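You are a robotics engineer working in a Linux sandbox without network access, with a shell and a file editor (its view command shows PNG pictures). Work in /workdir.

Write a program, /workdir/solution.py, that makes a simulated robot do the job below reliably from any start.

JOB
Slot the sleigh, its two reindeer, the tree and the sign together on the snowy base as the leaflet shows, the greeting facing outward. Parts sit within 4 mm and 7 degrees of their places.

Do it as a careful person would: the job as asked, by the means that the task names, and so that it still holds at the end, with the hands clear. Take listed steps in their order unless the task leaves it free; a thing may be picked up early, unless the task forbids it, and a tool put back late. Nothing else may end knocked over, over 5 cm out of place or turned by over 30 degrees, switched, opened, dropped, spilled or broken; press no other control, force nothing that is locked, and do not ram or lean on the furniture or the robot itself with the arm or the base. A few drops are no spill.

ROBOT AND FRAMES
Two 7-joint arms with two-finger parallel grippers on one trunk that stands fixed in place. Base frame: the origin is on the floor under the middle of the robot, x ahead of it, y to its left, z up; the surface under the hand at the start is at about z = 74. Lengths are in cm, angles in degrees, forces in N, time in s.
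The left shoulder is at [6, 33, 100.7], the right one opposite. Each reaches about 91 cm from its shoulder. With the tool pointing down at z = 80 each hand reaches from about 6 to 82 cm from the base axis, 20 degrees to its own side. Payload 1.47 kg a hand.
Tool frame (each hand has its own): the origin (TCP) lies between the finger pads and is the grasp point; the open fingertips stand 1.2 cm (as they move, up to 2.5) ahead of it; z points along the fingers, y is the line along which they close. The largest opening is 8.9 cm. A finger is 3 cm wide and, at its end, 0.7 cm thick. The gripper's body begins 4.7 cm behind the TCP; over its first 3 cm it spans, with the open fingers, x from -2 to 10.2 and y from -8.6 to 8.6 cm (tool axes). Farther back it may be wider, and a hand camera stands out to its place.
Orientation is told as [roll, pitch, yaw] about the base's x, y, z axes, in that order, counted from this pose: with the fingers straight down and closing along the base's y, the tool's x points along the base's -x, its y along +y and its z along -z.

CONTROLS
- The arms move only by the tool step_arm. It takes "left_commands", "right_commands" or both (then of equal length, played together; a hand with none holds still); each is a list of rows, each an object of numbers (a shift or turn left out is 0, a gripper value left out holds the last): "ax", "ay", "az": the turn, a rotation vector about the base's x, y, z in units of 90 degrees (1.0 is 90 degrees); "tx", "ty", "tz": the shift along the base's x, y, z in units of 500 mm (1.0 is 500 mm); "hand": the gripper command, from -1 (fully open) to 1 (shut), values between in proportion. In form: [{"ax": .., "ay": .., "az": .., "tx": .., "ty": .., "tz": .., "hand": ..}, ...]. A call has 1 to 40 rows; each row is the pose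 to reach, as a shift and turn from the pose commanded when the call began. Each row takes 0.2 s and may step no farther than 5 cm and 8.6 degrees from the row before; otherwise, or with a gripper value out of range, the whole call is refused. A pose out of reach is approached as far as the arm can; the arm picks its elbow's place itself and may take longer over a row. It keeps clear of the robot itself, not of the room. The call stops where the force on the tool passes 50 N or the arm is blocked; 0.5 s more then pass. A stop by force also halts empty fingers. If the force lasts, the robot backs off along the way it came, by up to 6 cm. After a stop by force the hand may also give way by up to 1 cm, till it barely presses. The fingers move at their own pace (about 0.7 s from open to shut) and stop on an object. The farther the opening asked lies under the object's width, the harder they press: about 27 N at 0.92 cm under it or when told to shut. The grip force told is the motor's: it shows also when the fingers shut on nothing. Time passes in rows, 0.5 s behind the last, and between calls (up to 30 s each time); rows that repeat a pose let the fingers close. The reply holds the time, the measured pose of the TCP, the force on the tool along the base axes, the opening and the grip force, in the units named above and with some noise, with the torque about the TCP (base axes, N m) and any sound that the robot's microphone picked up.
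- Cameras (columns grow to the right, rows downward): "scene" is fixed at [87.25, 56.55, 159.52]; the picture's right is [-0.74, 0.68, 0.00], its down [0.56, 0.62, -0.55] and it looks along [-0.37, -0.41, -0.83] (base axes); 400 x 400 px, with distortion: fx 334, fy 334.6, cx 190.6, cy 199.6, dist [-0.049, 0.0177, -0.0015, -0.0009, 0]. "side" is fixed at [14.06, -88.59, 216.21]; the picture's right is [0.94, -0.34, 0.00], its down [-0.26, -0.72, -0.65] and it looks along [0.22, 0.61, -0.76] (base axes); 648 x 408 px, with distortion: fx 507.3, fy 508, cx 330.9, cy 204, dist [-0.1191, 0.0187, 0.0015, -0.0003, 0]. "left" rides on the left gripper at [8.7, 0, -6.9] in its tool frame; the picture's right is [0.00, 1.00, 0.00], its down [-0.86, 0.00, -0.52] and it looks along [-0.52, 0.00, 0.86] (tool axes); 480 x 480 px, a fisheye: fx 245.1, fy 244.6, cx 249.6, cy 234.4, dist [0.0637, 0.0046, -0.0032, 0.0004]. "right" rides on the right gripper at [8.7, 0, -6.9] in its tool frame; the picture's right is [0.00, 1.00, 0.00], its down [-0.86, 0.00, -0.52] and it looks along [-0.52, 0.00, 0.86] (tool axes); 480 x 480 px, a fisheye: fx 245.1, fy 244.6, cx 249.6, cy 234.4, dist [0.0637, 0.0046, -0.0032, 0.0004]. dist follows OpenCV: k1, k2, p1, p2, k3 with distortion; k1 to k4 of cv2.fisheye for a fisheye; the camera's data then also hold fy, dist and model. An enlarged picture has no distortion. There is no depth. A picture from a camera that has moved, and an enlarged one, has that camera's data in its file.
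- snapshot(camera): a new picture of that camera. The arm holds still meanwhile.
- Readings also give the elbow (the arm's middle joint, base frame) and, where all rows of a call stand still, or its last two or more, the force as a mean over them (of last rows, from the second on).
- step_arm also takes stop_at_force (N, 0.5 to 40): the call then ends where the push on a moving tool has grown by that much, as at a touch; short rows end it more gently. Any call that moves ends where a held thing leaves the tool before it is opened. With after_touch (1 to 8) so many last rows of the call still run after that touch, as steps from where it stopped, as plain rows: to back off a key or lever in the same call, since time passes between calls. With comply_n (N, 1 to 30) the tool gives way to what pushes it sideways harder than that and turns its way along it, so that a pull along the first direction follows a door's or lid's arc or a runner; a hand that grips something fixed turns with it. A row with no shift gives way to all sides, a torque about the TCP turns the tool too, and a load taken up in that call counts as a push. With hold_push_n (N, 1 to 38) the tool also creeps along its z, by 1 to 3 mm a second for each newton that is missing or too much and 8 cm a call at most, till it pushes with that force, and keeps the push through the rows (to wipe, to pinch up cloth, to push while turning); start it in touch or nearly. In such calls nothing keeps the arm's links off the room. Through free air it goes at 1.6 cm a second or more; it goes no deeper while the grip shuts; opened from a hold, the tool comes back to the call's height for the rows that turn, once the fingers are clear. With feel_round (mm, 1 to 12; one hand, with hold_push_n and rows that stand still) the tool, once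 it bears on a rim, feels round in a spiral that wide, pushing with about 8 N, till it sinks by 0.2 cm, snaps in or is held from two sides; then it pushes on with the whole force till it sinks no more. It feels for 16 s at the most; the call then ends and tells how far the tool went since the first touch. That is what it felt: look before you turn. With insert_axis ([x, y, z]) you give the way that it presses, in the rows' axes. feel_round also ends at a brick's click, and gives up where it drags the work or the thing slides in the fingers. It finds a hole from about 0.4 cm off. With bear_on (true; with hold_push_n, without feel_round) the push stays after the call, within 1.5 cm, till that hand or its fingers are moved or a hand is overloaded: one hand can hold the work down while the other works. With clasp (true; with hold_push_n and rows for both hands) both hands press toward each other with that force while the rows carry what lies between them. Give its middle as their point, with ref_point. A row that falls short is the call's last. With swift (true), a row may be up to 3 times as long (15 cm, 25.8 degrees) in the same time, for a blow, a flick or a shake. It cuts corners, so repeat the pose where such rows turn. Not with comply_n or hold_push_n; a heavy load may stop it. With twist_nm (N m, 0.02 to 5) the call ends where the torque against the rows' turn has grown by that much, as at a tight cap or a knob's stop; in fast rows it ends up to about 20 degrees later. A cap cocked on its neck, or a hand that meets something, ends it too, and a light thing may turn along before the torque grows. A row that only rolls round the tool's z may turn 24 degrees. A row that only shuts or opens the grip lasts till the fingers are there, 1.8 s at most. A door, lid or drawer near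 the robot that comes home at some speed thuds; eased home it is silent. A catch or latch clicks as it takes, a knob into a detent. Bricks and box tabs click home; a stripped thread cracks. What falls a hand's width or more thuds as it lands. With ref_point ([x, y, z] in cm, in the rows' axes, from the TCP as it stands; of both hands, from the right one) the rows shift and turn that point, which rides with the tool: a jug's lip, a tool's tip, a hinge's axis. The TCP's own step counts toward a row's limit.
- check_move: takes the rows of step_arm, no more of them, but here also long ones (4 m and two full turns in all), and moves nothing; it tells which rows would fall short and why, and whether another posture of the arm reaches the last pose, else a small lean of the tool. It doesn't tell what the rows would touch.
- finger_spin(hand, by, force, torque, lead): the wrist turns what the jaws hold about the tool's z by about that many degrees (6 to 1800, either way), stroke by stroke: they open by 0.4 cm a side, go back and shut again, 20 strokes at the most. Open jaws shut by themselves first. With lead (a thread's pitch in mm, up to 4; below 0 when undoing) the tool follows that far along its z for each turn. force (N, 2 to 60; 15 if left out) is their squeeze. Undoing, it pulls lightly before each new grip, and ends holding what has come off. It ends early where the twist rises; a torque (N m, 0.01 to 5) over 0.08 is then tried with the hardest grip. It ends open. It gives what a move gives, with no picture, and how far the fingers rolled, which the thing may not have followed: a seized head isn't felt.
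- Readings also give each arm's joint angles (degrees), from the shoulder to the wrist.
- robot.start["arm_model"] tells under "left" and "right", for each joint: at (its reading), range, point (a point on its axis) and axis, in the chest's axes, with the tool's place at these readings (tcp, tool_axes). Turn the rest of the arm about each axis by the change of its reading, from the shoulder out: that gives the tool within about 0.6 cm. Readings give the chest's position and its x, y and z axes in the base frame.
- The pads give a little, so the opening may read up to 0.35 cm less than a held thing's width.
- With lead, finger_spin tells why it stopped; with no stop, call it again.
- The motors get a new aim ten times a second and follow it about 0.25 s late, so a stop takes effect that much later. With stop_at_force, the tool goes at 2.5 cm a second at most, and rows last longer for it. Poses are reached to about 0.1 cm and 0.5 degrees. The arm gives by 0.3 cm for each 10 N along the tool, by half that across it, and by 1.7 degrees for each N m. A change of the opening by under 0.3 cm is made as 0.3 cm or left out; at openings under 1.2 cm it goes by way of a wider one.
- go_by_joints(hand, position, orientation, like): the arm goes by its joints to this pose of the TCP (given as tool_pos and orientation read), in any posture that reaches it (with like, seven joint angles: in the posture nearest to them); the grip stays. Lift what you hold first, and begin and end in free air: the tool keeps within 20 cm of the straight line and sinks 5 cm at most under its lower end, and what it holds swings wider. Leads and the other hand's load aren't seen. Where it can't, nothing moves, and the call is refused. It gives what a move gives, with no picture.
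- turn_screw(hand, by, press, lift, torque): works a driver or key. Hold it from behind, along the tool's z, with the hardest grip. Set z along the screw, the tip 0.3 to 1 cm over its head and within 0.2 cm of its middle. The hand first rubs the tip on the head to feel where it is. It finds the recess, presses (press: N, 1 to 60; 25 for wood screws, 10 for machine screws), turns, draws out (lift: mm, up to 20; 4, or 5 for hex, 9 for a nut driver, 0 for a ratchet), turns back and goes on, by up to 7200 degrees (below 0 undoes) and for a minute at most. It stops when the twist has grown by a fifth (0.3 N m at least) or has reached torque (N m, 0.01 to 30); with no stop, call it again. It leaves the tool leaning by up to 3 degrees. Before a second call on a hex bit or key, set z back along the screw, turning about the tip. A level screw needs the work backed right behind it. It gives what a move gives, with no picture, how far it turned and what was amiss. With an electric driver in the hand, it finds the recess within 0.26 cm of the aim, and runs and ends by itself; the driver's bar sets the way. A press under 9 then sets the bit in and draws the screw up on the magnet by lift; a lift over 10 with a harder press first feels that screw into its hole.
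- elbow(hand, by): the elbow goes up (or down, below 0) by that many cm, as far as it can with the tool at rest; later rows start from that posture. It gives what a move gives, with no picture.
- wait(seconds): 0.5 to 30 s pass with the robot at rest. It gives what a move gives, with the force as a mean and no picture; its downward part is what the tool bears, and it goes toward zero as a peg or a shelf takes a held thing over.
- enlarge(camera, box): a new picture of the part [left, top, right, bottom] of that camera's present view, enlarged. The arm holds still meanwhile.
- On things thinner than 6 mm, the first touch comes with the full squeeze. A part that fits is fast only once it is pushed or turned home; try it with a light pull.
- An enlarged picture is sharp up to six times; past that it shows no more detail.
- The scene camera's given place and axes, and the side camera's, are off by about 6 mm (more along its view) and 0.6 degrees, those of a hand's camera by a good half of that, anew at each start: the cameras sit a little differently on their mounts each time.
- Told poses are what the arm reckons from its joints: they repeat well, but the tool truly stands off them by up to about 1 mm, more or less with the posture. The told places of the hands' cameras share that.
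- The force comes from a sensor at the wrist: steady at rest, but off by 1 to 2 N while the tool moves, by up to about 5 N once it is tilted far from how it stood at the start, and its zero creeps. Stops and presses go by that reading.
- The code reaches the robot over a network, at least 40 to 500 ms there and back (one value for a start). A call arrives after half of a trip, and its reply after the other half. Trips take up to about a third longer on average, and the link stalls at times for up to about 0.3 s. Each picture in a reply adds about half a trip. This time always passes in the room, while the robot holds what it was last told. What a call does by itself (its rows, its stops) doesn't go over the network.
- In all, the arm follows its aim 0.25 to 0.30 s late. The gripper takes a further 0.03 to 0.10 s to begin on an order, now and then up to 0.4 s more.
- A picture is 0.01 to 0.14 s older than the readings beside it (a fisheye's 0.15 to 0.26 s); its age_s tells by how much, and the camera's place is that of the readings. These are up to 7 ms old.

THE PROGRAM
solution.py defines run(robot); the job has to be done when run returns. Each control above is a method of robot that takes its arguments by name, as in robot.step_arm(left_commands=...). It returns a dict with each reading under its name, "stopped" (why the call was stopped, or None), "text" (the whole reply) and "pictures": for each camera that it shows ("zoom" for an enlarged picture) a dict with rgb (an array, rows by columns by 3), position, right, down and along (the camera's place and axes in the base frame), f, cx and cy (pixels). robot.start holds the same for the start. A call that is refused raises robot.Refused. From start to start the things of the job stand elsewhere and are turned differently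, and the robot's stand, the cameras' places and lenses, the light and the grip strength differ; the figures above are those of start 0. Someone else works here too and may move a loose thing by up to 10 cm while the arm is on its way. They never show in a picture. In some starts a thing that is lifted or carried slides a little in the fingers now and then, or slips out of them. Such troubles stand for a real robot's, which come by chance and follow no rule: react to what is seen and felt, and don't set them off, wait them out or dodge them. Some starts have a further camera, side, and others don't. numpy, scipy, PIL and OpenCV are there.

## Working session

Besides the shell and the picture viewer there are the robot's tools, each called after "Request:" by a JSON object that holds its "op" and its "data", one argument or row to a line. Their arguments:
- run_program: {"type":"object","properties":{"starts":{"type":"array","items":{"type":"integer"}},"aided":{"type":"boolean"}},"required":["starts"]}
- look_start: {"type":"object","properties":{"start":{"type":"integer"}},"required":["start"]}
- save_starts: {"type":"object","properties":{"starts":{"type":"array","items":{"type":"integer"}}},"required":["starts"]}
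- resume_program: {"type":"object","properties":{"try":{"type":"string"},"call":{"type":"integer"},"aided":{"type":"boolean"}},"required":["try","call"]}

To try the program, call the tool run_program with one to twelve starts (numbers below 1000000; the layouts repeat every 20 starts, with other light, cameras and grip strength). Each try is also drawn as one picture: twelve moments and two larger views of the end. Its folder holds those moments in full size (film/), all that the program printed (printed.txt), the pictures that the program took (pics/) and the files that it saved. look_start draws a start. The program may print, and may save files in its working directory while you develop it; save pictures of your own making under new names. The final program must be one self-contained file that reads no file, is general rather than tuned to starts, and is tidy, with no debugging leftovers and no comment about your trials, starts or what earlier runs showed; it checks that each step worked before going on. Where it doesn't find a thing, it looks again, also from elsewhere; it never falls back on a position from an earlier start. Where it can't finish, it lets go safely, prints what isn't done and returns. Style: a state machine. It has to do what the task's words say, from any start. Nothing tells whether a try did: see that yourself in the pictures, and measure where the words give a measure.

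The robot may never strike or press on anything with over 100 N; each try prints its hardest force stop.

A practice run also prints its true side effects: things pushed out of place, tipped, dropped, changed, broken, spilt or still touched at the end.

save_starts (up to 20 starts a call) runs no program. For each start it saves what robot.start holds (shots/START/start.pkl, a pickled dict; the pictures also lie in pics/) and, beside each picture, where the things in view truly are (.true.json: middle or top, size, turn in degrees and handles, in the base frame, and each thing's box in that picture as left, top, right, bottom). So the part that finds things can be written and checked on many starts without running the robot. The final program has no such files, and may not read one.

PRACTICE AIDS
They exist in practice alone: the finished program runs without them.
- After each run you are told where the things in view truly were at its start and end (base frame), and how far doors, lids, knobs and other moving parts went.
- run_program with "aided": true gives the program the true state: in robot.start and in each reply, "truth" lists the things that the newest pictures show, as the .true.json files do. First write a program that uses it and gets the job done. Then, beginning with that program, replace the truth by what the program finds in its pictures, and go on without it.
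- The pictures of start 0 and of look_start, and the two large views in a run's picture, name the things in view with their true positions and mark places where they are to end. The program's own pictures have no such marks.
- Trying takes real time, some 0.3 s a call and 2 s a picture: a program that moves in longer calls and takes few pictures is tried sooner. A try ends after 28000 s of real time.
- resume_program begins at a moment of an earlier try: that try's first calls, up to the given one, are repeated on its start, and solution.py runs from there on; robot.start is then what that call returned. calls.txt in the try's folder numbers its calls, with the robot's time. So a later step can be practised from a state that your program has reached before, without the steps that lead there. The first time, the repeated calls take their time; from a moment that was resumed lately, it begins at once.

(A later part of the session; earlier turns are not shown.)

View /workdir/tmp/a.png

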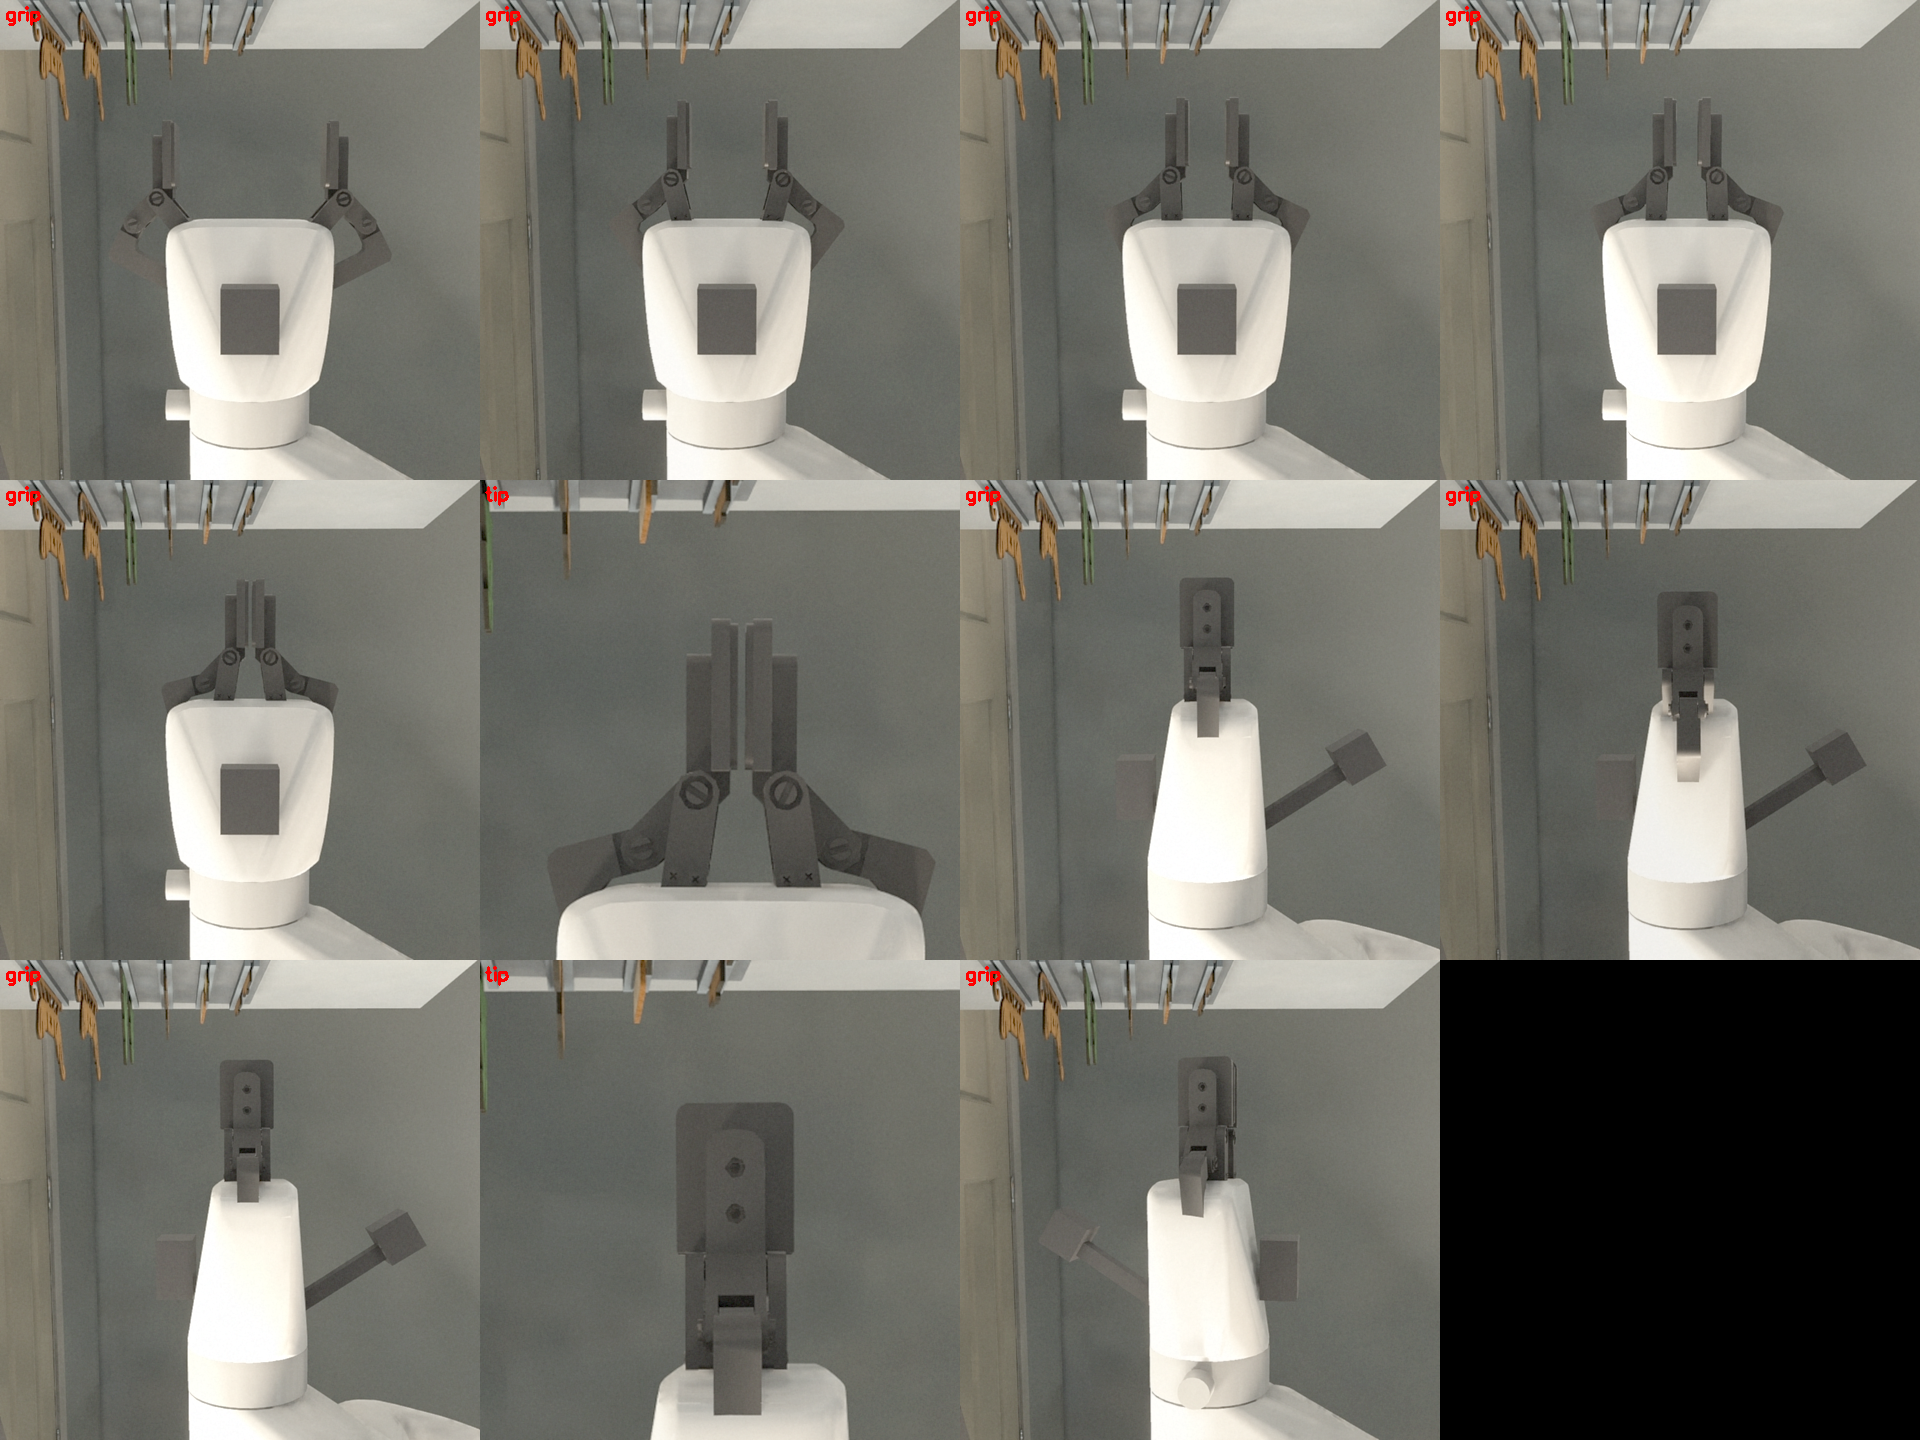

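```bash
mkdir -p /workdir/src; cd /workdir; cat > src/a_model.py <<'E'
"""Slots the laser-cut sleigh scene together on its snowy base.

Lengths are in cm, angles in degrees and forces in N. A pose is a 4 x 4 matrix.
"""
import itertools

import cv2
import numpy as np
from scipy.optimize import least_squares
from scipy.spatial.transform import Rotation

# ------------------------------------------------------------------ poses


def pose(position=(0, 0, 0), turn=(0, 0, 0)):
    """The pose with this position and this rotation vector."""
    T = np.eye(4)
    T[:3, :3] = cv2.Rodrigues(np.radians(np.array(turn, float)))[0]
    T[:3, 3] = position
    return T


def flat(x, y, z=0, yaw=0):
    return pose((x, y, z), (0, 0, yaw))


def twist(six):
    return pose(six[:3], six[3:])


def inv(T):
    out = np.eye(4)
    out[:3, :3] = T[:3, :3].T
    out[:3, 3] = -T[:3, :3].T @ T[:3, 3]
    return out


def apply(T, points):
    return np.asarray(points, float) @ T[:3, :3].T + T[:3, 3]


def turn_of(T):
    return Rotation.from_matrix(T[:3, :3]).as_rotvec(degrees=True)


def yaw_of(T):
    return float(np.degrees(np.arctan2(T[1, 0], T[0, 0])))


def wrap(angle):
    return (angle + 180) % 360 - 180


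def unit(v):
    return v / np.maximum(np.linalg.norm(v, axis=-1, keepdims=True), 1e-9)


def raised(T, dz):
    return flat(0, 0, dz) @ T


def at_height(T, z):
    return raised(T, z - T[2, 3])


DOWN = pose(turn=(0, 180, 0))
UPRIGHT = pose(turn=(90, 0, 0))

# ------------------------------------------------------------------ shapes

COLOURS = {
    'table': (.68, .68, .68), 'snow': (.90, .89, .88), 'burnt': (.12, .11, .10),
    'brown': (.45, .27, .11), 'green': (.14, .32, .13), 'yellow': (.50, .38, .06),
    'tan': (.62, .50, .36), 'amber': (.50, .27, .09), 'rack': (.35, .36, .37),
    'rail': (.45, .48, .50), 'shade': (.13, .15, .16), 'pad': (.10, .10, .10),
    'unknown': (0, 0, 0),
}
SHADE = {name: k for k, name in enumerate(COLOURS)}
GRAIN = 0.02


def loop(text):
    return np.array([point.split(',') for point in text.split()], float)


def mirrored(text):
    """A symmetric outline from its right half, which starts and ends on the axis."""
    half = loop(text)
    return np.vstack([half, half[-2:0:-1] * [-1, 1]])


def oblong(x, y, length, width):
    return np.array([[-1, -1], [1, -1], [1, 1], [-1, 1]]) * [length / 2, width / 2] + [x, y]


class Solid:
    """An outline with holes, drawn out from lo to hi along the third axis of its frame."""

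    def __init__(self, loops, lo, hi, face, side, frame=np.eye(4), spacing=0.15):
        self.loops, self.frame = loops, frame
        self.face, self.side = SHADE[face], SHADE[side]
        self.lo, self.hi = np.r_[loops[0].min(0), lo], np.r_[loops[0].max(0), hi]
        self.mask = None
        if len(loops) > 1 or len(loops[0]) > 4:
            columns, rows = np.ceil((self.hi - self.lo)[:2] / GRAIN).astype(int) + 1
            self.mask = np.zeros((rows, columns), np.uint8)
            cv2.fillPoly(self.mask, [np.rint((c - self.lo[:2]) / GRAIN).astype(np.int32) for c in loops], 1)
        points, tangents = [], []
        for corners in loops:
            for a, b in zip(corners, np.roll(corners, -1, 0)):
                length = np.linalg.norm(b - a)
                count = int(np.clip(round(length / spacing), 1, 30))
                points += [a + (b - a) * (k + .5) / count for k in range(count)]
                tangents += [(b - a) / length] * count
        self.rim = apply(frame, np.vstack([np.c_[points, np.full(len(points), z)] for z in (lo, hi)]))
        self.tangents = np.tile(np.c_[tangents, np.zeros(len(points))] @ frame[:3, :3].T, (2, 1))

    def covers(self, xy):
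        cell = np.rint((xy - self.lo[:2]) / GRAIN).astype(int)
        rows, columns = self.mask.shape
        within = (cell >= 0).all(-1) & (cell < [columns, rows]).all(-1)
        return within & (self.mask[cell[..., 1].clip(0, rows - 1), cell[..., 0].clip(0, columns - 1)] > 0)


def block(xs, ys, zs, face, side=None):
    outline = oblong(np.mean(xs), np.mean(ys), abs(xs[1] - xs[0]), abs(ys[1] - ys[0]))
    return Solid([outline], min(zs), max(zs), face, side or face, spacing=0.4)


class Body:
    """A rigid thing. Its pose is kept relative to its parent, so it moves along with that."""

    def __init__(self, name, solids, traced=None):
        self.name, self.solids = name, solids
        self.parent, self.local = None, None
        traced = solids[:traced]
        self.rim = np.vstack([solid.rim for solid in traced])
        self.tangents = np.vstack([solid.tangents for solid in traced])

    @property
    def pose(self):
        return self.local if self.parent is None else self.parent.pose @ self.local

    def attach(self, parent, local=None):
        world = self.pose if local is None else None
        self.parent = parent
        self.local = local if local is not None else (world if parent is None else inv(parent.pose) @ world)


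# ------------------------------------------------------------------ the kit

PLY = 0.3
TABLE_Z = 74.0
BASE_SIZE = (38.0, 14.0, 1.6)
RACK_SIZE = (20.0, 26.0, 1.3)
RAIL_HEIGHT, RAIL_GAP, RAIL_SPAN = 0.8, 0.2, 0.95
SLOTS = ([oblong(x, y, 1.85, .325) for x in (-6.7, 1.3) for y in (-2.5, 2.5)]
         + [oblong(-15.2, 1.4, 1.85, .325), oblong(-2.2, -5.7, 4.45, .325)]
         + [oblong(x, y, .325, 3.05) for x, y in ((10.7, -3), (13.9, -3), (12.1, 3.2), (15.3, 3.2))])
RACK_ROWS = {'left': (-11, -6.6, -2.2, 2.2, 6.6, 11), 'right': (-2.2, 2.2, 6.6, 11)}

OUTLINES = {
    'wall': [
        loop('-8.24,9.6 -8.23,9.05 -7.96,8.61 -7.7,8.43 -7.03,8.25 -6.48,5.87 -5.97,4.55 -5.42,3.82 -4.45,3.14 '
             '-4.82,2.59 -5.24,2.13 -6.21,1.53 -6.72,1.51 -6.91,1.79 -7.15,1.89 -7.56,1.77 -7.75,1.4 -7.66,1.08 '
             '-7.35,.9 -4.9,.9 -4.9,.2 -4.75,0 -3.25,0 -3.1,.2 -3.1,.9 3.1,.9 3.1,.2 3.25,0 4.75,0 4.9,.2 4.9,.9 '
             '6.62,.9 7.99,1.12 8.66,1.41 9.25,1.94 9.57,2.86 9.47,3.53 9.13,3.98 8.59,4.21 8.13,4.21 7.7,3.95 '
             '7.36,3.25 7.55,2.87 7.98,2.86 8.17,3.1 8.33,3.63 8.67,3.54 8.9,3.24 8.94,2.88 8.76,2.38 8.48,2.07 '
             '7.9,1.75 7.22,1.59 6.36,1.56 5.62,2.22 5.03,3.05 5.6,3.45 6.13,3.94 6.65,4.96 7.02,6.15 7.12,6.79 '
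             '6.96,7.22 6.56,7.55 6.14,7.6 5.36,7.34 5.23,6.98 5.23,5.52 4.91,5.52 4.91,6.91 4.78,7.18 4.33,6.93 '
             '3.52,6.21 3.09,6.05 2.58,6 2.44,5.78 2.44,4.02 2.12,4.02 2.12,5.78 1.98,6 -1.42,6 -1.56,5.78 '
             '-1.56,4.02 -1.88,4.02 -1.88,5.78 -2.02,6 -2.5,6.06 -3.16,6.43 -3.89,7.78 -4.15,8.1 -4.44,8.27 '
             '-4.56,8.09 -4.56,6.31 -4.88,6.31 -4.88,8.06 -5,8.28 -5,8.49 -5.45,8.82 -6.17,9.92 -6.7,10.25 '
             '-7.32,10.29 -7.9,10.05'),
        loop('-2.98,2.98 -2.76,2.19 -3.82,1.52 -5.16,1.52 -4.45,2.24 -3.89,2.98'),
        loop('-.39,2.51 -.39,2.16 -.69,1.53 -2.89,1.53 -1.88,2.45 -1.35,2.8 -.75,2.8'),
        loop('.97,2.51 1.33,2.8 1.93,2.8 2.46,2.45 3.46,1.53 1.27,1.53 .97,2.16'),
        loop('3.57,2.98 4.44,2.98 5.02,2.2 5.56,1.53 4.34,1.53 3.34,2.19'),
        loop('-.24,3 .82,3 .54,2.44 .76,1.53 -.2,1.53 .04,2.44'),
        loop('-7.03,9.5 -6.35,9.01 -5.98,8.3 -5.74,7.14 -5.73,5.87 -6.07,7.55 -6.56,8.87'),
        loop('.3,5.32 .51,4.9 .98,4.84 .65,4.52 .72,4.03 .3,4.24 -.13,4.03 -.06,4.52 -.39,4.84 .08,4.9')],
    'bearer': [
        mirrored('0,0 2.2,0 2.34,.22 2.34,1 2.66,1 2.66,.22 2.8,0 3.3,0 3.3,1.9 .7,1.9 .7,2.13 .53,2.3 0,2.3')],
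    'seat': [oblong(0, 0, 5.6, 4.6), oblong(-2, 0, .35, 1.45), oblong(2, 0, .35, 1.45)],
    'backrest': [
        mirrored('0,0 2.2,0 2.34,.22 2.34,1.8 2.66,1.8 2.66,.22 2.8,0 3.3,0 3.3,3.8 3,4.17 2.65,4.48 2.25,4.66 '
                 '1.4,4.77 .92,4.93 .54,5.16 0,5.6'),
        mirrored('0,2.9 .45,2.63 .33,3.14 .73,3.49 .2,3.53 0,4.02')],
    'dashboard': [
        mirrored('0,0 2.2,0 2.34,.22 2.34,1.8 2.66,1.8 2.66,.22 2.8,0 3.3,0 3.3,3.1 2.5,3.5 1.6,3.8 .8,3.92 0,3.95'),
        mirrored('0,2.18 .3,2.3 .42,2.6 .3,2.9 0,3.02')],
    'leg': [
        mirrored('0,0 1.35,0 1.5,.22 1.5,.97 1.43,1.5 1.4,2.3 1.53,3.75 1.52,4.37 1.4,5 1.28,5.28 1.05,5.56 '
                 '.65,5.7 .32,5.7 .16,5.48 .16,4.7 0,4.7'),
        mirrored('0,1 .78,1 .58,2.7 0,3.35')],
    'body': [
        loop('4.6,4.26 4.4,4.44 3.49,4.79 3,5.19 2.68,5.19 2.56,5 2.56,4.42 2.24,4.42 2.24,5 2.1,5.2 1.8,5.2 '
             '1.64,4.96 1.48,4.48 1.48,4.18 1.59,3.89 1.16,3.02 .69,2.43 -3.12,2.43 -3.46,2.36 -4,2.79 -4.22,3.22 '
             '-4.44,3.27 -4.64,2.64 -4.44,2.14 -3.87,1.64 -3.85,.63 -3.67,.3 -3.43,.12 -2.87,.02 -2.74,.24 -2.74,1 '
             '-2.42,1 -2.42,.23 -2.26,0 .34,0 .5,.24 .5,1 .82,1 .82,.24 .98,0 1.55,0 1.91,.21 2.13,.55 2.18,.95 '
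             '2.17,1.69 2.61,2.67 2.84,3.38 4.29,3.59 4.6,3.85')],
    'antlers': [
        mirrored('0,.8 .16,.8 .16,.23 .28,0 .83,0 .85,.87 1.6,1.03 1.71,1.2 1.57,1.43 .9,1.45 1.38,1.88 1.9,2.51 '
                 '2.35,2.57 2.6,2.71 2.9,3.23 2.85,3.48 2.63,3.5 2.37,3.08 2.13,2.96 2.31,3.74 2.25,4.45 2.08,4.52 '
                 '1.93,4.4 1.8,3.52 1.36,2.76 1.21,3.38 .94,3.83 .77,4.01 .56,3.95 .52,3.76 .8,3.12 .9,2.33 '
                 '.14,1.74 0,1.74')],
    'short tree': [
        mirrored('0,0 .75,0 .9,.2 .9,1.8 3.3,1.8 1.8,4.1 2.68,4.1 1.3,6.5 1.97,6.5 .9,8.5 .3,8.5 .17,8.28 '
                 '.17,4.7 0,4.7')],
    'tall tree': [
        mirrored('0,3.8 .17,3.8 .17,.22 .3,0 .88,0 .88,.9 3.3,.9 1.8,3.2 2.68,3.2 1.3,5.6 1.97,5.6 .8,7.8 1.2,7.8 '
                 '.53,10 .28,10 .17,9.8 .17,9.3 0,9.3')],
    'star': [mirrored('0,1.42 .16,1.42 .16,.85 .29,.65 .3,.47 1.18,0 .97,1.34 1.9,2.28 .6,2.47 0,3.62')],
    'sign': [mirrored('0,0 2.05,0 2.2,.2 2.2,.9 4.1,.9 4.38,1.02 4.5,1.3 4.5,2.5 4.38,2.8 4.1,2.9 0,2.9')],
}
FINISH = {'antlers': ('tan', 'amber'), 'sign': ('tan', 'amber'), 'star': ('yellow', 'burnt'),
          'short tree': ('green', 'burnt'), 'tall tree': ('green', 'burnt')}
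ONE_WAY = ('wall', 'body', 'sign')

# In the leaflet's order: kind, rack, place in the rack, place on the base, and how far it slides in.
LEAFLET = [
    ('wall', 'left', flat(-.5, 6.6), flat(-2.7, 2.5, -.9), .9),
    ('wall', 'left', flat(-.5, 11), flat(-2.7, -2.5, -.9), .9),
    ('bearer', 'left', flat(-5, -11), flat(-4.42, 0, 2.12, 90), 3.0),
    ('bearer', 'left', flat(5, -11), flat(-.42, 0, 2.12, 90), 3.0),
    ('seat', 'right', flat(0, -9.3, .95), flat(-2.42, 0, 4.17), 1.2),
    ('backrest', 'left', flat(-5, -2.2), flat(-7.42, 0, 3.61, 90), 4.0),
    ('dashboard', 'left', flat(5, -2.2), flat(2.37, 0, 2.82, 90), 3.7),
    ('leg', 'right', flat(-7, -2.2), flat(10.7, -3, -.9, 90), .9),
    ('leg', 'right', flat(0, -2.2), flat(13.9, -3, -.9, 90), .9),
    ('leg', 'right', flat(7, -2.2), flat(12.1, 3.2, -.9, 90), .9),
    ('leg', 'right', flat(7, 2.2), flat(15.3, 3.2, -.9, 90), .9),
    ('body', 'right', flat(-3.65, 6.6), flat(13.26, -3, 2.8), 2.0),
    ('body', 'right', flat(3.6, 11), flat(14.66, 3.2, 2.8), 2.0),
    ('antlers', 'right', flat(-3, 2.2), flat(15.66, -3, 6.42, 90), 1.6),
    ('antlers', 'right', flat(-6.4, 11), flat(17.06, 3.2, 6.42, 90), 1.6),
    ('short tree', 'left', flat(-5, 2.2), flat(-15.2, 1.4, -.9), .9),
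    ('tall tree', 'left', flat(5, 2.2), flat(-15.2, 1.4, 0, 90), 7.6),
    ('star', 'left', flat(6.8, -6.6), flat(-15.2, 1.4, 7.88), 2.1),
    ('sign', 'left', flat(-4, -6.6), flat(-2.2, -5.7, -.9), .9),
]


class Part(Body):
    """A plywood part. Its x runs along it and its z upward; all but the seat stand on edge."""

    def __init__(self, kind, rack, home, goal, travel):
        face, side = FINISH.get(kind, ('brown', 'burnt'))
        frame = np.eye(4) if kind == 'seat' else UPRIGHT
        super().__init__(kind, [Solid(OUTLINES[kind], -PLY / 2, PLY / 2, face, side, frame)])
        self.rack, self.home, self.goal, self.travel = rack, home, goal, travel
        self.attach(rack, home)


def make_base():
    length, width, height = BASE_SIZE
    top = Solid([oblong(0, 0, length, width)] + SLOTS, -.9, 0, 'snow', 'burnt')
    base = Body('base', [top, block((-length / 2, length / 2), (-width / 2, width / 2), (-height, -.9), 'burnt')], 1)
    upper = base.rim[:, 2] == 0
    base.rim, base.tangents, base.size = base.rim[upper], base.tangents[upper], BASE_SIZE
    return base


def make_rack(side):
    length, width, height = RACK_SIZE
    along = (-length / 2, length / 2)
    solids = [block(along, (-width / 2, width / 2), (-height, 0), 'rack', 'shade')]
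    for row, sign in itertools.product(RACK_ROWS[side], (-1, 1)):
        solids.append(block(along, (row + sign * RAIL_GAP, row + sign * RAIL_SPAN), (0, RAIL_HEIGHT), 'rail', 'shade'))
    rack = Body(side + ' rack', solids)
    rack.size, rack.side = RACK_SIZE, side
    return rack


# ------------------------------------------------------------------ the hand

CAMERA_MOUNT = np.array([[0, -.8559, -.5171, 8.68], [1, 0, 0, 0], [0, -.5171, .8559, -6.99], [0, 0, 0, 1]])
PAD_WIDTH, PAD_THICKNESS, PAD_LENGTH = 3.1, 0.72, 3.9


def tip_lead(width):
    """How far the fingertips stand ahead of the TCP at this opening."""
    return np.sqrt(32.5 - (width / 2 - .75) ** 2) - 3.15


def hand_boxes(width):
    """The gripper as boxes (x range, y range, z range) in the tool frame; the pads come first."""
    tip, half = tip_lead(width), width / 2
    boxes = [((-PAD_WIDTH / 2, PAD_WIDTH / 2), (half, half + PAD_THICKNESS), (tip - PAD_LENGTH, tip)),
             ((-.85, .85), (half + .7, half + 1.35), (tip - PAD_LENGTH, tip - .8)),
             ((-1.35, 1.35), (min(half, 1) + .2, half + 1.8), (-4.7, tip - PAD_LENGTH)),
             ((-1, 1), (half + 1.8, half + 3.2), (-4.7, tip - 4.8)),
             ((-.7, .7), (half + 3.2, min(half + 5, 8.6)), (-8, tip - 5.8))]
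    boxes = [(xs, (sign * ys[0], sign * ys[1]), zs) for xs, ys, zs in boxes for sign in (-1, 1)]
    return boxes + [((-2.2, 2.9), (-5.2, 5.2), (-8, -4.7)), ((-5, 3.6), (-5.2, 5.2), (-22, -8)),
                    ((7.4, 11), (-1.4, 1.4), (-10.2, -6.6))]


def hand_solids(width):
    return [block(*box, 'pad' if k < 2 else 'unknown') for k, box in enumerate(hand_boxes(width)[:-1])]


E
cat > src/b_vision.py <<'E'
# ------------------------------------------------------------------ pictures

FEATURES = np.array([[1 / 3, 1 / 3, 1 / 3], [1.6, -1.6, 0], [0, 1.6, -1.6]], np.float32)
PALETTE = np.array(list(COLOURS.values())) @ FEATURES.T


class Lens:
    """Maps between rays in a camera's frame and pixels, for a pinhole or a fisheye."""

    def __init__(self, picture):
        self.focal = np.array([picture['f'], picture.get('fy', picture['f'])])
        self.centre = np.array([picture['cx'], picture['cy']])
        self.angles = None
        if picture.get('model') == 'fisheye':
            self.angles = np.linspace(0, 1.6, 400)
            self.radii = self.angles * np.polyval(list(picture['dist'])[::-1] + [1], self.angles ** 2)

    def pixels(self, q):
        if self.angles is None:
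            return self.centre + self.focal * q[..., :2] / np.maximum(q[..., 2:], .1)
        angle = np.arctan2(np.hypot(q[..., 0], q[..., 1]), q[..., 2])
        return self.centre + self.focal * unit(q[..., :2]) * np.interp(angle, self.angles, self.radii)[..., None]

    def rays(self, pixels):
        plane = (pixels - self.centre) / self.focal
        if self.angles is None:
            return unit(np.c_[plane, np.ones(len(plane))])
        angle = np.interp(np.linalg.norm(plane, axis=1), self.radii, self.angles)
        return np.c_[unit(plane) * np.sin(angle)[:, None], np.cos(angle)]


class View:
    """A picture of a hand's camera, as white-balanced brightness and two colour differences."""

    def __init__(self, picture, arm, tool, hands):
        self.arm, self.hands, self.lens = arm, hands, Lens(picture)
        left, _, right = np.linalg.svd(np.c_[picture['right'], picture['down'], picture['along']])
        self.told = np.eye(4)
        self.told[:3, :3] = left @ right
        self.told[:3, 3] = tool[:3, 3] + left @ right @ CAMERA_MOUNT[:3, :3].T @ CAMERA_MOUNT[:3, 3]
        rgb = cv2.GaussianBlur(picture['rgb'].astype(np.float32) / 255, (0, 0), .8)
        some = rgb[::4, ::4].reshape(-1, 3)
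        grey = some[(np.ptp(some, axis=1) < .25 * some.max(1)) & (some.min(1) > .15) & (some.max(1) < .97)]
        if len(grey) > 300:
            tint = np.median(grey / grey.mean(1, keepdims=True), 0)
            rgb = rgb / tint
        gain = .7 / np.clip(np.percentile(some.mean(1), 85), .4, 1)
        self.image = (gain * rgb) @ FEATURES.T

    @property
    def camera(self):
        return self.told @ self.arm.mount_error

    def pixels(self, points):
        return self.lens.pixels(apply(inv(self.camera), points))

    def contains(self, pixels, margin=5):
        size = np.array(self.image.shape[1::-1])
        inside = ((pixels > margin) & (pixels < size - 1 - margin)).all(-1)
        if self.lens.angles is not None:
            inside &= np.linalg.norm(pixels - size / 2, axis=-1) < .56 * size[0]
        return inside

    def sample(self, pixels):
        grid = pixels.astype(np.float32)
        return cv2.remap(self.image, grid[..., 0], grid[..., 1], cv2.INTER_LINEAR, borderMode=cv2.BORDER_REPLICATE)

    def cast(self, pixels, bodies):
        """What each pixel ought to show: its distance, its shade and the index of its body."""
        camera = self.camera
        rays = self.lens.rays(pixels) @ camera[:3, :3].T
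        depth = np.full(len(rays), 1e3)
        shade, owner = np.zeros(len(rays), int), np.full(len(rays), -1)
        for k, body in enumerate(bodies):
            for solid in body.solids:
                M = inv(body.pose @ solid.frame)
                origin, ways = apply(M, camera[:3, 3]), rays @ M[:3, :3].T + 1e-12
                a, b = (solid.lo - origin) / ways, (solid.hi - origin) / ways
                near = np.minimum(a, b)
                enter, leave = near.max(1), np.maximum(a, b).min(1)
                hit = np.flatnonzero((enter < leave) & (enter > 0) & (enter < depth))
                where, on_face = enter[hit], near[hit, 2] == enter[hit]
                if solid.mask is not None and len(hit):
                    steps = np.linspace(where + 1e-4, leave[hit] - 1e-4, 16).T
                    inside = solid.covers(origin[:2] + steps[..., None] * ways[hit, None, :2])
                    first = inside.argmax(1)
                    where = steps[np.arange(len(hit)), first]
                    keep = inside.any(1) & (where < depth[hit])
                    hit, where, on_face = hit[keep], where[keep], (on_face & (first == 0))[keep]
                depth[hit], owner[hit] = where, k
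                shade[hit] = np.where(on_face, solid.face, solid.side)
        return depth, shade, owner


class Edges:
    """The rim points of some bodies that a view ought to show, and the colour step at each."""

    def __init__(self, view, targets, scene):
        self.view, self.targets = view, targets
        bodies = list(targets) + [body for body in scene + view.hands if body not in targets]
        self.owner = np.concatenate([np.full(len(body.rim), k) for k, body in enumerate(targets)])
        self.local = np.vstack([body.rim for body in targets])
        points = self.points()
        tangents = np.vstack([body.tangents @ body.pose[:3, :3].T for body in targets])
        self.pixels = view.pixels(points)
        along = view.pixels(points + .01 * tangents) - self.pixels
        self.normals = unit(along)[:, ::-1] * [1, -1]
        distance = np.linalg.norm(points - view.camera[:3, 3], axis=1)
        end_on = np.linalg.norm(along, axis=1) * distance < .002 * view.lens.focal[0]
        ahead = view.contains(self.pixels) & ~end_on & (apply(inv(view.camera), points)[:, 2] > 1)
        self.keep(ahead)
        distance = distance[ahead]
        probes = self.pixels + np.array([-2.5, -.8, .8, 2.5])[:, None, None] * self.normals
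        depth, shade, owner = (a.reshape(4, -1) for a in view.cast(probes.reshape(-1, 2), bodies))
        gap = depth[1:3] - distance
        own = ((owner[1:3] == self.owner) & (abs(gap) < .8)).any(0) & (gap.max(0) > -.12) & (gap.min(0) > -.8)
        colour = PALETTE[shade]
        sharp, wide = colour[2] - colour[1], (colour[2] + colour[3] - colour[0] - colour[1]) / 2
        self.steps = unit(wide)
        self.keep(own & (shade != SHADE['unknown']).all(0) & (np.linalg.norm(wide, axis=1) > .15)
                  & ((unit(sharp) * self.steps).sum(1) > .6))

    def __len__(self):
        return len(self.owner)

    def keep(self, chosen):
        for name in ('owner', 'local', 'pixels', 'normals', 'steps'):
            if hasattr(self, name):
                setattr(self, name, getattr(self, name)[chosen])

    def points(self):
        poses = np.array([body.pose for body in self.targets])[self.owner]
        return np.einsum('nij,nj->ni', poses[:, :3, :3], self.local) + poses[:, :3, 3]

    def shifts(self):
        """How far, in pixels, each point now lies across its edge from where it was traced."""
        return ((self.view.pixels(self.points()) - self.pixels) * self.normals).sum(1)

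    def responses(self, reach):
        """How well the picture shows each point's colour step, from -reach to reach pixels across."""
        across = np.arange(-reach - 1, reach + 2)[None, :, None]
        line = self.view.sample(self.pixels[:, None] + across * self.normals[:, None])
        step = line[:, 2:] - line[:, :-2]
        along = np.einsum('nsk,nk->ns', step, self.steps)
        aside = np.sqrt(np.maximum((step ** 2).sum(2) - along ** 2, 0))
        return along - .25 * aside

    def measure(self, reach):
        """The offset of each point's edge in the picture, and whether there is one."""
        response = self.responses(reach + 1)
        before, mid, after = response[:, :-2], response[:, 1:-1], response[:, 2:]
        offsets = np.arange(-reach, reach + 1)
        merit = np.where((mid >= before) & (mid > after), mid, 0) / (1 + (offsets / reach) ** 2)
        rows, best = np.arange(len(self)), merit.argmax(1)
        a, b, c = before[rows, best], mid[rows, best], after[rows, best]
        found = merit[rows, best] > .018
        return offsets[best] + np.where(found, (a - c) / np.minimum(2 * (a - 2 * b + c), -1e-6), 0), found


class Match:
    """How a fit came out: its parameters, their uncertainty, and the share of edges that agree."""

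    def __init__(self, x, spread, traces):
        self.x, self.spread, self.hits = x, spread, {}
        for edges in traces:
            offset, found = edges.measure(3)
            for k, body in enumerate(edges.targets):
                good = (found & (abs(offset) < 1.5))[edges.owner == k]
                self.hits[body] = np.r_[self.hits.get(body, []), good]

    def count(self, *bodies):
        return int(sum(len(hits) for body, hits in self.hits.items() if body in bodies or not bodies))

    def share(self, *bodies):
        good = sum(hits.sum() for body, hits in self.hits.items() if body in bodies or not bodies)
        return good / max(self.count(*bodies), 1)


def trace(views, targets, scene):
    return [edges for edges in (Edges(view, targets, scene) for view in views) if len(edges)]


def vote(traces, place, x, spans):
    """The parameters, within these spans of x, at which the most edges agree with the pictures."""
    free = np.flatnonzero(spans)
    slopes = []
    for k in free:
        place(x + .01 * np.eye(len(x))[k])
        slopes.append(np.concatenate([edges.shifts() for edges in traces]) * 100)
    place(x)
    slopes, spans = np.array(slopes), np.array(spans, float)[free]
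    extent = np.percentile(abs(slopes), 90, axis=1) * spans
    pitch = max(2., (np.prod(2 * extent + 2) / 6000) ** (1 / len(free)))
    reach = int(min(extent.sum() + 2, 120))
    response = np.vstack([edges.responses(reach) for edges in traces]).clip(0)
    response = cv2.dilate(response / (response + .05), np.ones((1, 2 * int(pitch / 2) + 1)))
    some = np.arange(0, len(response), 1 + len(response) // 700)
    axes = [np.linspace(-span, span, 2 * int(np.ceil(size / pitch)) + 1) for span, size in zip(spans, extent)]
    grid = np.array(list(itertools.product(*axes)))
    columns = np.rint(grid @ slopes[:, some] + reach).astype(int).clip(0, 2 * reach)
    score = response[some, columns].mean(1) - .02 * ((grid / spans) ** 2).mean(1)
    best = x.copy()
    best[free] += grid[score.argmax()]
    return best, int(pitch) + 3


def fit(views, targets, scene, place, priors, spans=None, reach=4):
    """Moves the model by place(x) until the targets' edges lie on those of the views.

    priors are the parameters' expected sizes; spans, where given, are searched through first.
    """
    x, priors = np.zeros(len(priors)), np.array(priors, float)
    spread = priors
    place(x)
    traces = trace(views, targets, scene)
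    if traces and spans is not None:
        x, reach = vote(traces, place, x, spans)
        place(x)
        traces = trace(views, targets, scene)
    for window in (reach, 3, 2):
        if not traces:
            break
        measured = [edges.measure(window) for edges in traces]

        def misfit(trial):
            place(trial)
            errors = [(edges.shifts() - offset)[found] for edges, (offset, found) in zip(traces, measured)]
            errors = np.concatenate(errors) / (.25 * window)
            return np.r_[np.sign(errors) * np.sqrt(np.log1p(errors ** 2)) / 2, trial / priors]

        result = least_squares(misfit, x, x_scale=priors, max_nfev=12, xtol=1e-4, ftol=1e-5)
        x, spread = result.x, np.sqrt(np.diag(np.linalg.inv(result.jac.T @ result.jac)))
        place(x)
        traces = trace(views, targets, scene)
    return Match(x, spread, traces)


def slider(body, axes, about=(0, 0, 0)):
    """A place function for fit: shifts (0 to 2) and turns (3 to 5) the body in its own frame."""
    start, pivot = body.local.copy(), pose(about)

    def place(x):
        six = np.zeros(6)
        six[list(axes)] = x
        body.local = start @ pivot @ twist(six) @ inv(pivot)
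    return place


class TableMap:
    """The views put together as a map of one height, to search through for flat shapes."""

    CELL = 0.25

    def __init__(self, views, z, xs=(20, 90), ys=(-70, 75)):
        self.corner, self.z = np.array([xs[0], ys[0]]), z
        x, y = np.meshgrid(np.arange(*xs, self.CELL), np.arange(*ys, self.CELL))
        points = np.dstack([x, y, np.full(x.shape, z)])
        self.layers = []
        for view in views:
            pixels = view.pixels(points)
            coarse = pixels[::3, ::3]
            hidden = view.cast(coarse.reshape(-1, 2), view.hands)[2].reshape(coarse.shape[:2]) >= 0
            hidden = cv2.resize(hidden.astype(np.uint8), x.shape[::-1], interpolation=cv2.INTER_NEAREST)
            seen = cv2.erode((view.contains(pixels) & (hidden == 0)).astype(np.uint8), np.ones((9, 9)))
            weight = seen / np.linalg.norm(points - view.camera[:3, 3], axis=2) ** 6
            self.layers.append((view.sample(pixels), weight.astype(np.float32)))

    def blend(self, cue):
        total = sum(weight for _, weight in self.layers) + 1e-30
        return sum(cue(image) * (weight / total) for image, weight in self.layers).astype(np.float32)

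    def search(self, cues, stamps, yaws, count):
        """The best poses for a stamp; stamps(yaw) gives for each cue its points and their weights."""
        maps = [self.blend(cue) for cue in cues]
        scores = []
        for yaw in yaws:
            score = 0
            for layer, (points, weights) in zip(maps, stamps(yaw)):
                cells = np.rint(points[:, :2] / self.CELL).astype(int)
                half = abs(cells).max()
                kernel = np.zeros((2 * half + 1,) * 2, np.float32)
                np.add.at(kernel, (cells[:, 1] + half, cells[:, 0] + half), weights)
                score = score + cv2.filter2D(layer, -1, kernel, borderType=cv2.BORDER_CONSTANT)
            scores.append(score)
        scores, found = np.array(scores), []
        for _ in range(count):
            k, row, column = np.unravel_index(scores.argmax(), scores.shape)
            found.append(flat(*(self.corner + self.CELL * np.array([column, row])), self.z, yaws[k]))
            scores[abs(wrap(yaws - yaws[k])) < 20, max(row - 12, 0):row + 13, max(column - 12, 0):column + 13] = -1e9
        return found


def slope_cue(axis):
    def cue(image):
        light = cv2.GaussianBlur(np.log(image[..., 0].clip(0) + .05), (0, 0), 1.3)
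        slopes = np.gradient(light)[::-1]
        return slopes[axis] / (np.hypot(*slopes) + .02)
    return cue


def slot_cue(image):
    closed = cv2.morphologyEx(image[..., 0], cv2.MORPH_CLOSE, np.ones((5, 5)))
    dark = np.clip((closed - image[..., 0]) / (closed + .05) * 4 - .15, 0, 1)
    return cv2.GaussianBlur(cv2.dilate(dark, np.ones((3, 3))), (0, 0), 1)


def slab_candidates(table, body, count):
    """Likely poses of the base (light, with slots) or of a rack (dark)."""
    length, width, _ = body.size
    outline = Solid([oblong(0, 0, length, width)], 0, 1, 'rack', 'rack', spacing=.3)
    outward = outline.tangents[:, [1, 0, 2]] * [1, -1, 0]
    is_base = body.name == 'base'
    polarity = (-1 if is_base else 1) / len(outward)
    slots = np.vstack([np.linspace(s[0], s[2], 4) for s in SLOTS])
    plain = np.array(list(itertools.product(np.arange(-17.5, 18), np.arange(-5.5, 6))))
    marks = np.c_[np.vstack([slots, plain]), np.zeros(len(slots) + len(plain))]
    weights = np.r_[np.full(len(slots), 1 / len(slots)), np.full(len(plain), -1.5 / len(plain))]

    def stamps(yaw):
        T = flat(0, 0, 0, yaw)
        rim, normals = apply(T, outline.rim), apply(T, outward) * polarity
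        return [(rim, normals[:, 0]), (rim, normals[:, 1]), (apply(T, marks), weights)]

    cues = [slope_cue(0), slope_cue(1)] + [slot_cue] * is_base
    return table.search(cues, stamps, np.arange(-180, 180 if is_base else 0, 3.), count)


E
cat > dev/lib.py <<'E'
import sys,glob,pickle,json,time,os
import numpy as np
np.set_printoptions(precision=3,suppress=True,linewidth=200)
for _f in sorted(glob.glob('/workdir/src/[a-d]_*.py')): exec(compile(open(_f).read(),_f,'exec'))
def load(pat): return [pickle.load(open(f,'rb')) for f in sorted(glob.glob(pat))]
def toolT(r,h):
    T=np.eye(4); T[:3,:3]=Rotation.from_euler('xyz',r[h+'_orientation'],degrees=True).as_matrix(); T=T@DOWN; T[:3,3]=r[h+'_tool_pos']; return T
class FakeArm:
    def __init__(s,six=np.zeros(6)): s.mount_error=twist(np.array(six,float))
CAL0={'left':FakeArm([-0.231,-0.424,-0.075,0.19,-0.791,-0.135]),'right':FakeArm([-0.254,0.194,0.498,-0.026,-0.208,0.221])}
def handbody(r,h):
    b=Body(h+' hand',hand_solids(r[h+'_width']),2); b.local=toolT(r,h); return b
def mkview(p,arms=CAL0,r=None):
    r=r or p['read']; h=min(('left','right'),key=lambda h:np.linalg.norm((toolT(r,h)@CAMERA_MOUNT)[:3,3]-p['position']))
    v=View(p,arms[h],toolT(r,h),[handbody(r,k) for k in('left','right')]); v.rgb=p['rgb']; v.side=h; return v
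def overlay(v,targets,scene,k=2,gamma=.8):
    im=cv2.resize(((v.rgb/255.)**gamma*255).astype(np.uint8),None,fx=k,fy=k,interpolation=cv2.INTER_CUBIC)
    e=Edges(v,targets,scene)
    if len(e):
        o,f=e.measure(3)
        for p,a,b in zip(e.pixels,o,f):
            cv2.circle(im,tuple(np.rint(((p+.5)*k-.5)*16).astype(int)),12,(0,255,0) if b and abs(a)<.7 else (255,255,0) if b and abs(a)<1.5 else (255,0,0),-1,cv2.LINE_AA,4)
    return im
def save(name,ims,n=2):
    ims=list(ims)
    while len(ims)%n: ims.append(ims[0]*0)
    cv2.imwrite('/workdir/tmp/'+name,np.vstack([np.hstack(ims[i:i+n]) for i in range(0,len(ims),n)])[...,::-1])
def world():
    base=make_base(); racks={s:make_rack(s) for s in('left','right')}
    parts=[Part(k,racks[r],a,b,c) for k,r,a,b,c in LEAFLET]; return base,racks,parts
E
cat > dev/t1.py <<'E'
from lib import *
base,racks,parts=world()
base.local=flat(53.88,12.2,75.6,-1.2); racks['left'].local=flat(56.133,44.274,75.3,-95.7); racks['right'].local=flat(48.028,-16.368,75.3,-104.18)@flat(0,2.2)
scene=[base,*racks.values(),*parts]
ims=[]
for s,n in(('left','lrack'),('right','rrack')):
    vs=[mkview(p) for p in load(f'runs/007_start0/p*_{n}.pkl')]; R=racks[s]; mine=[p for p in parts if p.rack is R]
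    t=time.time(); m=fit(vs,[R]+mine,scene,slider(R,(0,1,2,5)),[1,1,.2,3],[1,1,0,3]); print(m.x,m.spread,m.share(),m.count(),time.time()-t)
    for p in mine:
        m=fit(vs,[p],scene,slider(p,(0,1)),[1,.2],[.5,0]); print(p.name,p.local[:3,3],m.spread,round(m.share(),2),m.count())
    save(n+'.png',[overlay(v,[R]+mine,scene) for v in vs])
E
python dev/t1.py
```

```text
[-0.008  0.068  0.06  -0.256] [0.002 0.003 0.004 0.011] 0.8373239436619718 4260 1.4860165119171143
wall [-0.49   6.595  0.   ] [0.003 0.004] 0.97 885
wall [-0.496 11.014  0.   ] [0.003 0.005] 0.98 756
bearer [ -4.982 -11.03    0.   ] [0.009 0.005] 0.96 139
bearer [  5.019 -10.966   0.   ] [0.008 0.005] 0.91 147
backrest [-4.992 -2.269  0.   ] [0.005 0.007] 0.9 311
dashboard [ 4.987 -2.273  0.   ] [0.005 0.007] 0.91 293
short tree [-5.002  2.202  0.   ] [0.004 0.006] 0.96 339
tall tree [4.992 2.194 0.   ] [0.004 0.006] 0.96 392
star [ 6.81  -6.554  0.   ] [0.009 0.007] 0.96 115
sign [-3.998 -6.611  0.   ] [0.007 0.005] 0.97 213
[-0.007  0.034 -0.01   0.109] [0.002 0.004 0.006 0.017] 0.7549603174603174 3024 1.0262126922607422
seat [-0.008 -9.308  0.95 ] [0.005 0.004] 0.98 299
leg [-7.023 -2.171  0.   ] [0.006 0.01 ] 0.87 270
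leg [ 0.005 -2.179  0.   ] [0.005 0.007] 0.93 369
leg [ 7.025 -2.189  0.   ] [0.005 0.009] 0.89 269
leg [7.03  2.211 0.   ] [0.006 0.012] 0.92 206
body [-3.677  6.603  0.   ] [0.006 0.007] 0.96 277
body [ 3.833 10.963  0.   ] [0.007 0.008] 0.99 269
antlers [-3.005  2.194  0.   ] [0.005 0.007] 0.99 252
antlers [-5.989 10.974  0.   ] [0.006 0.009] 1.0 238
```

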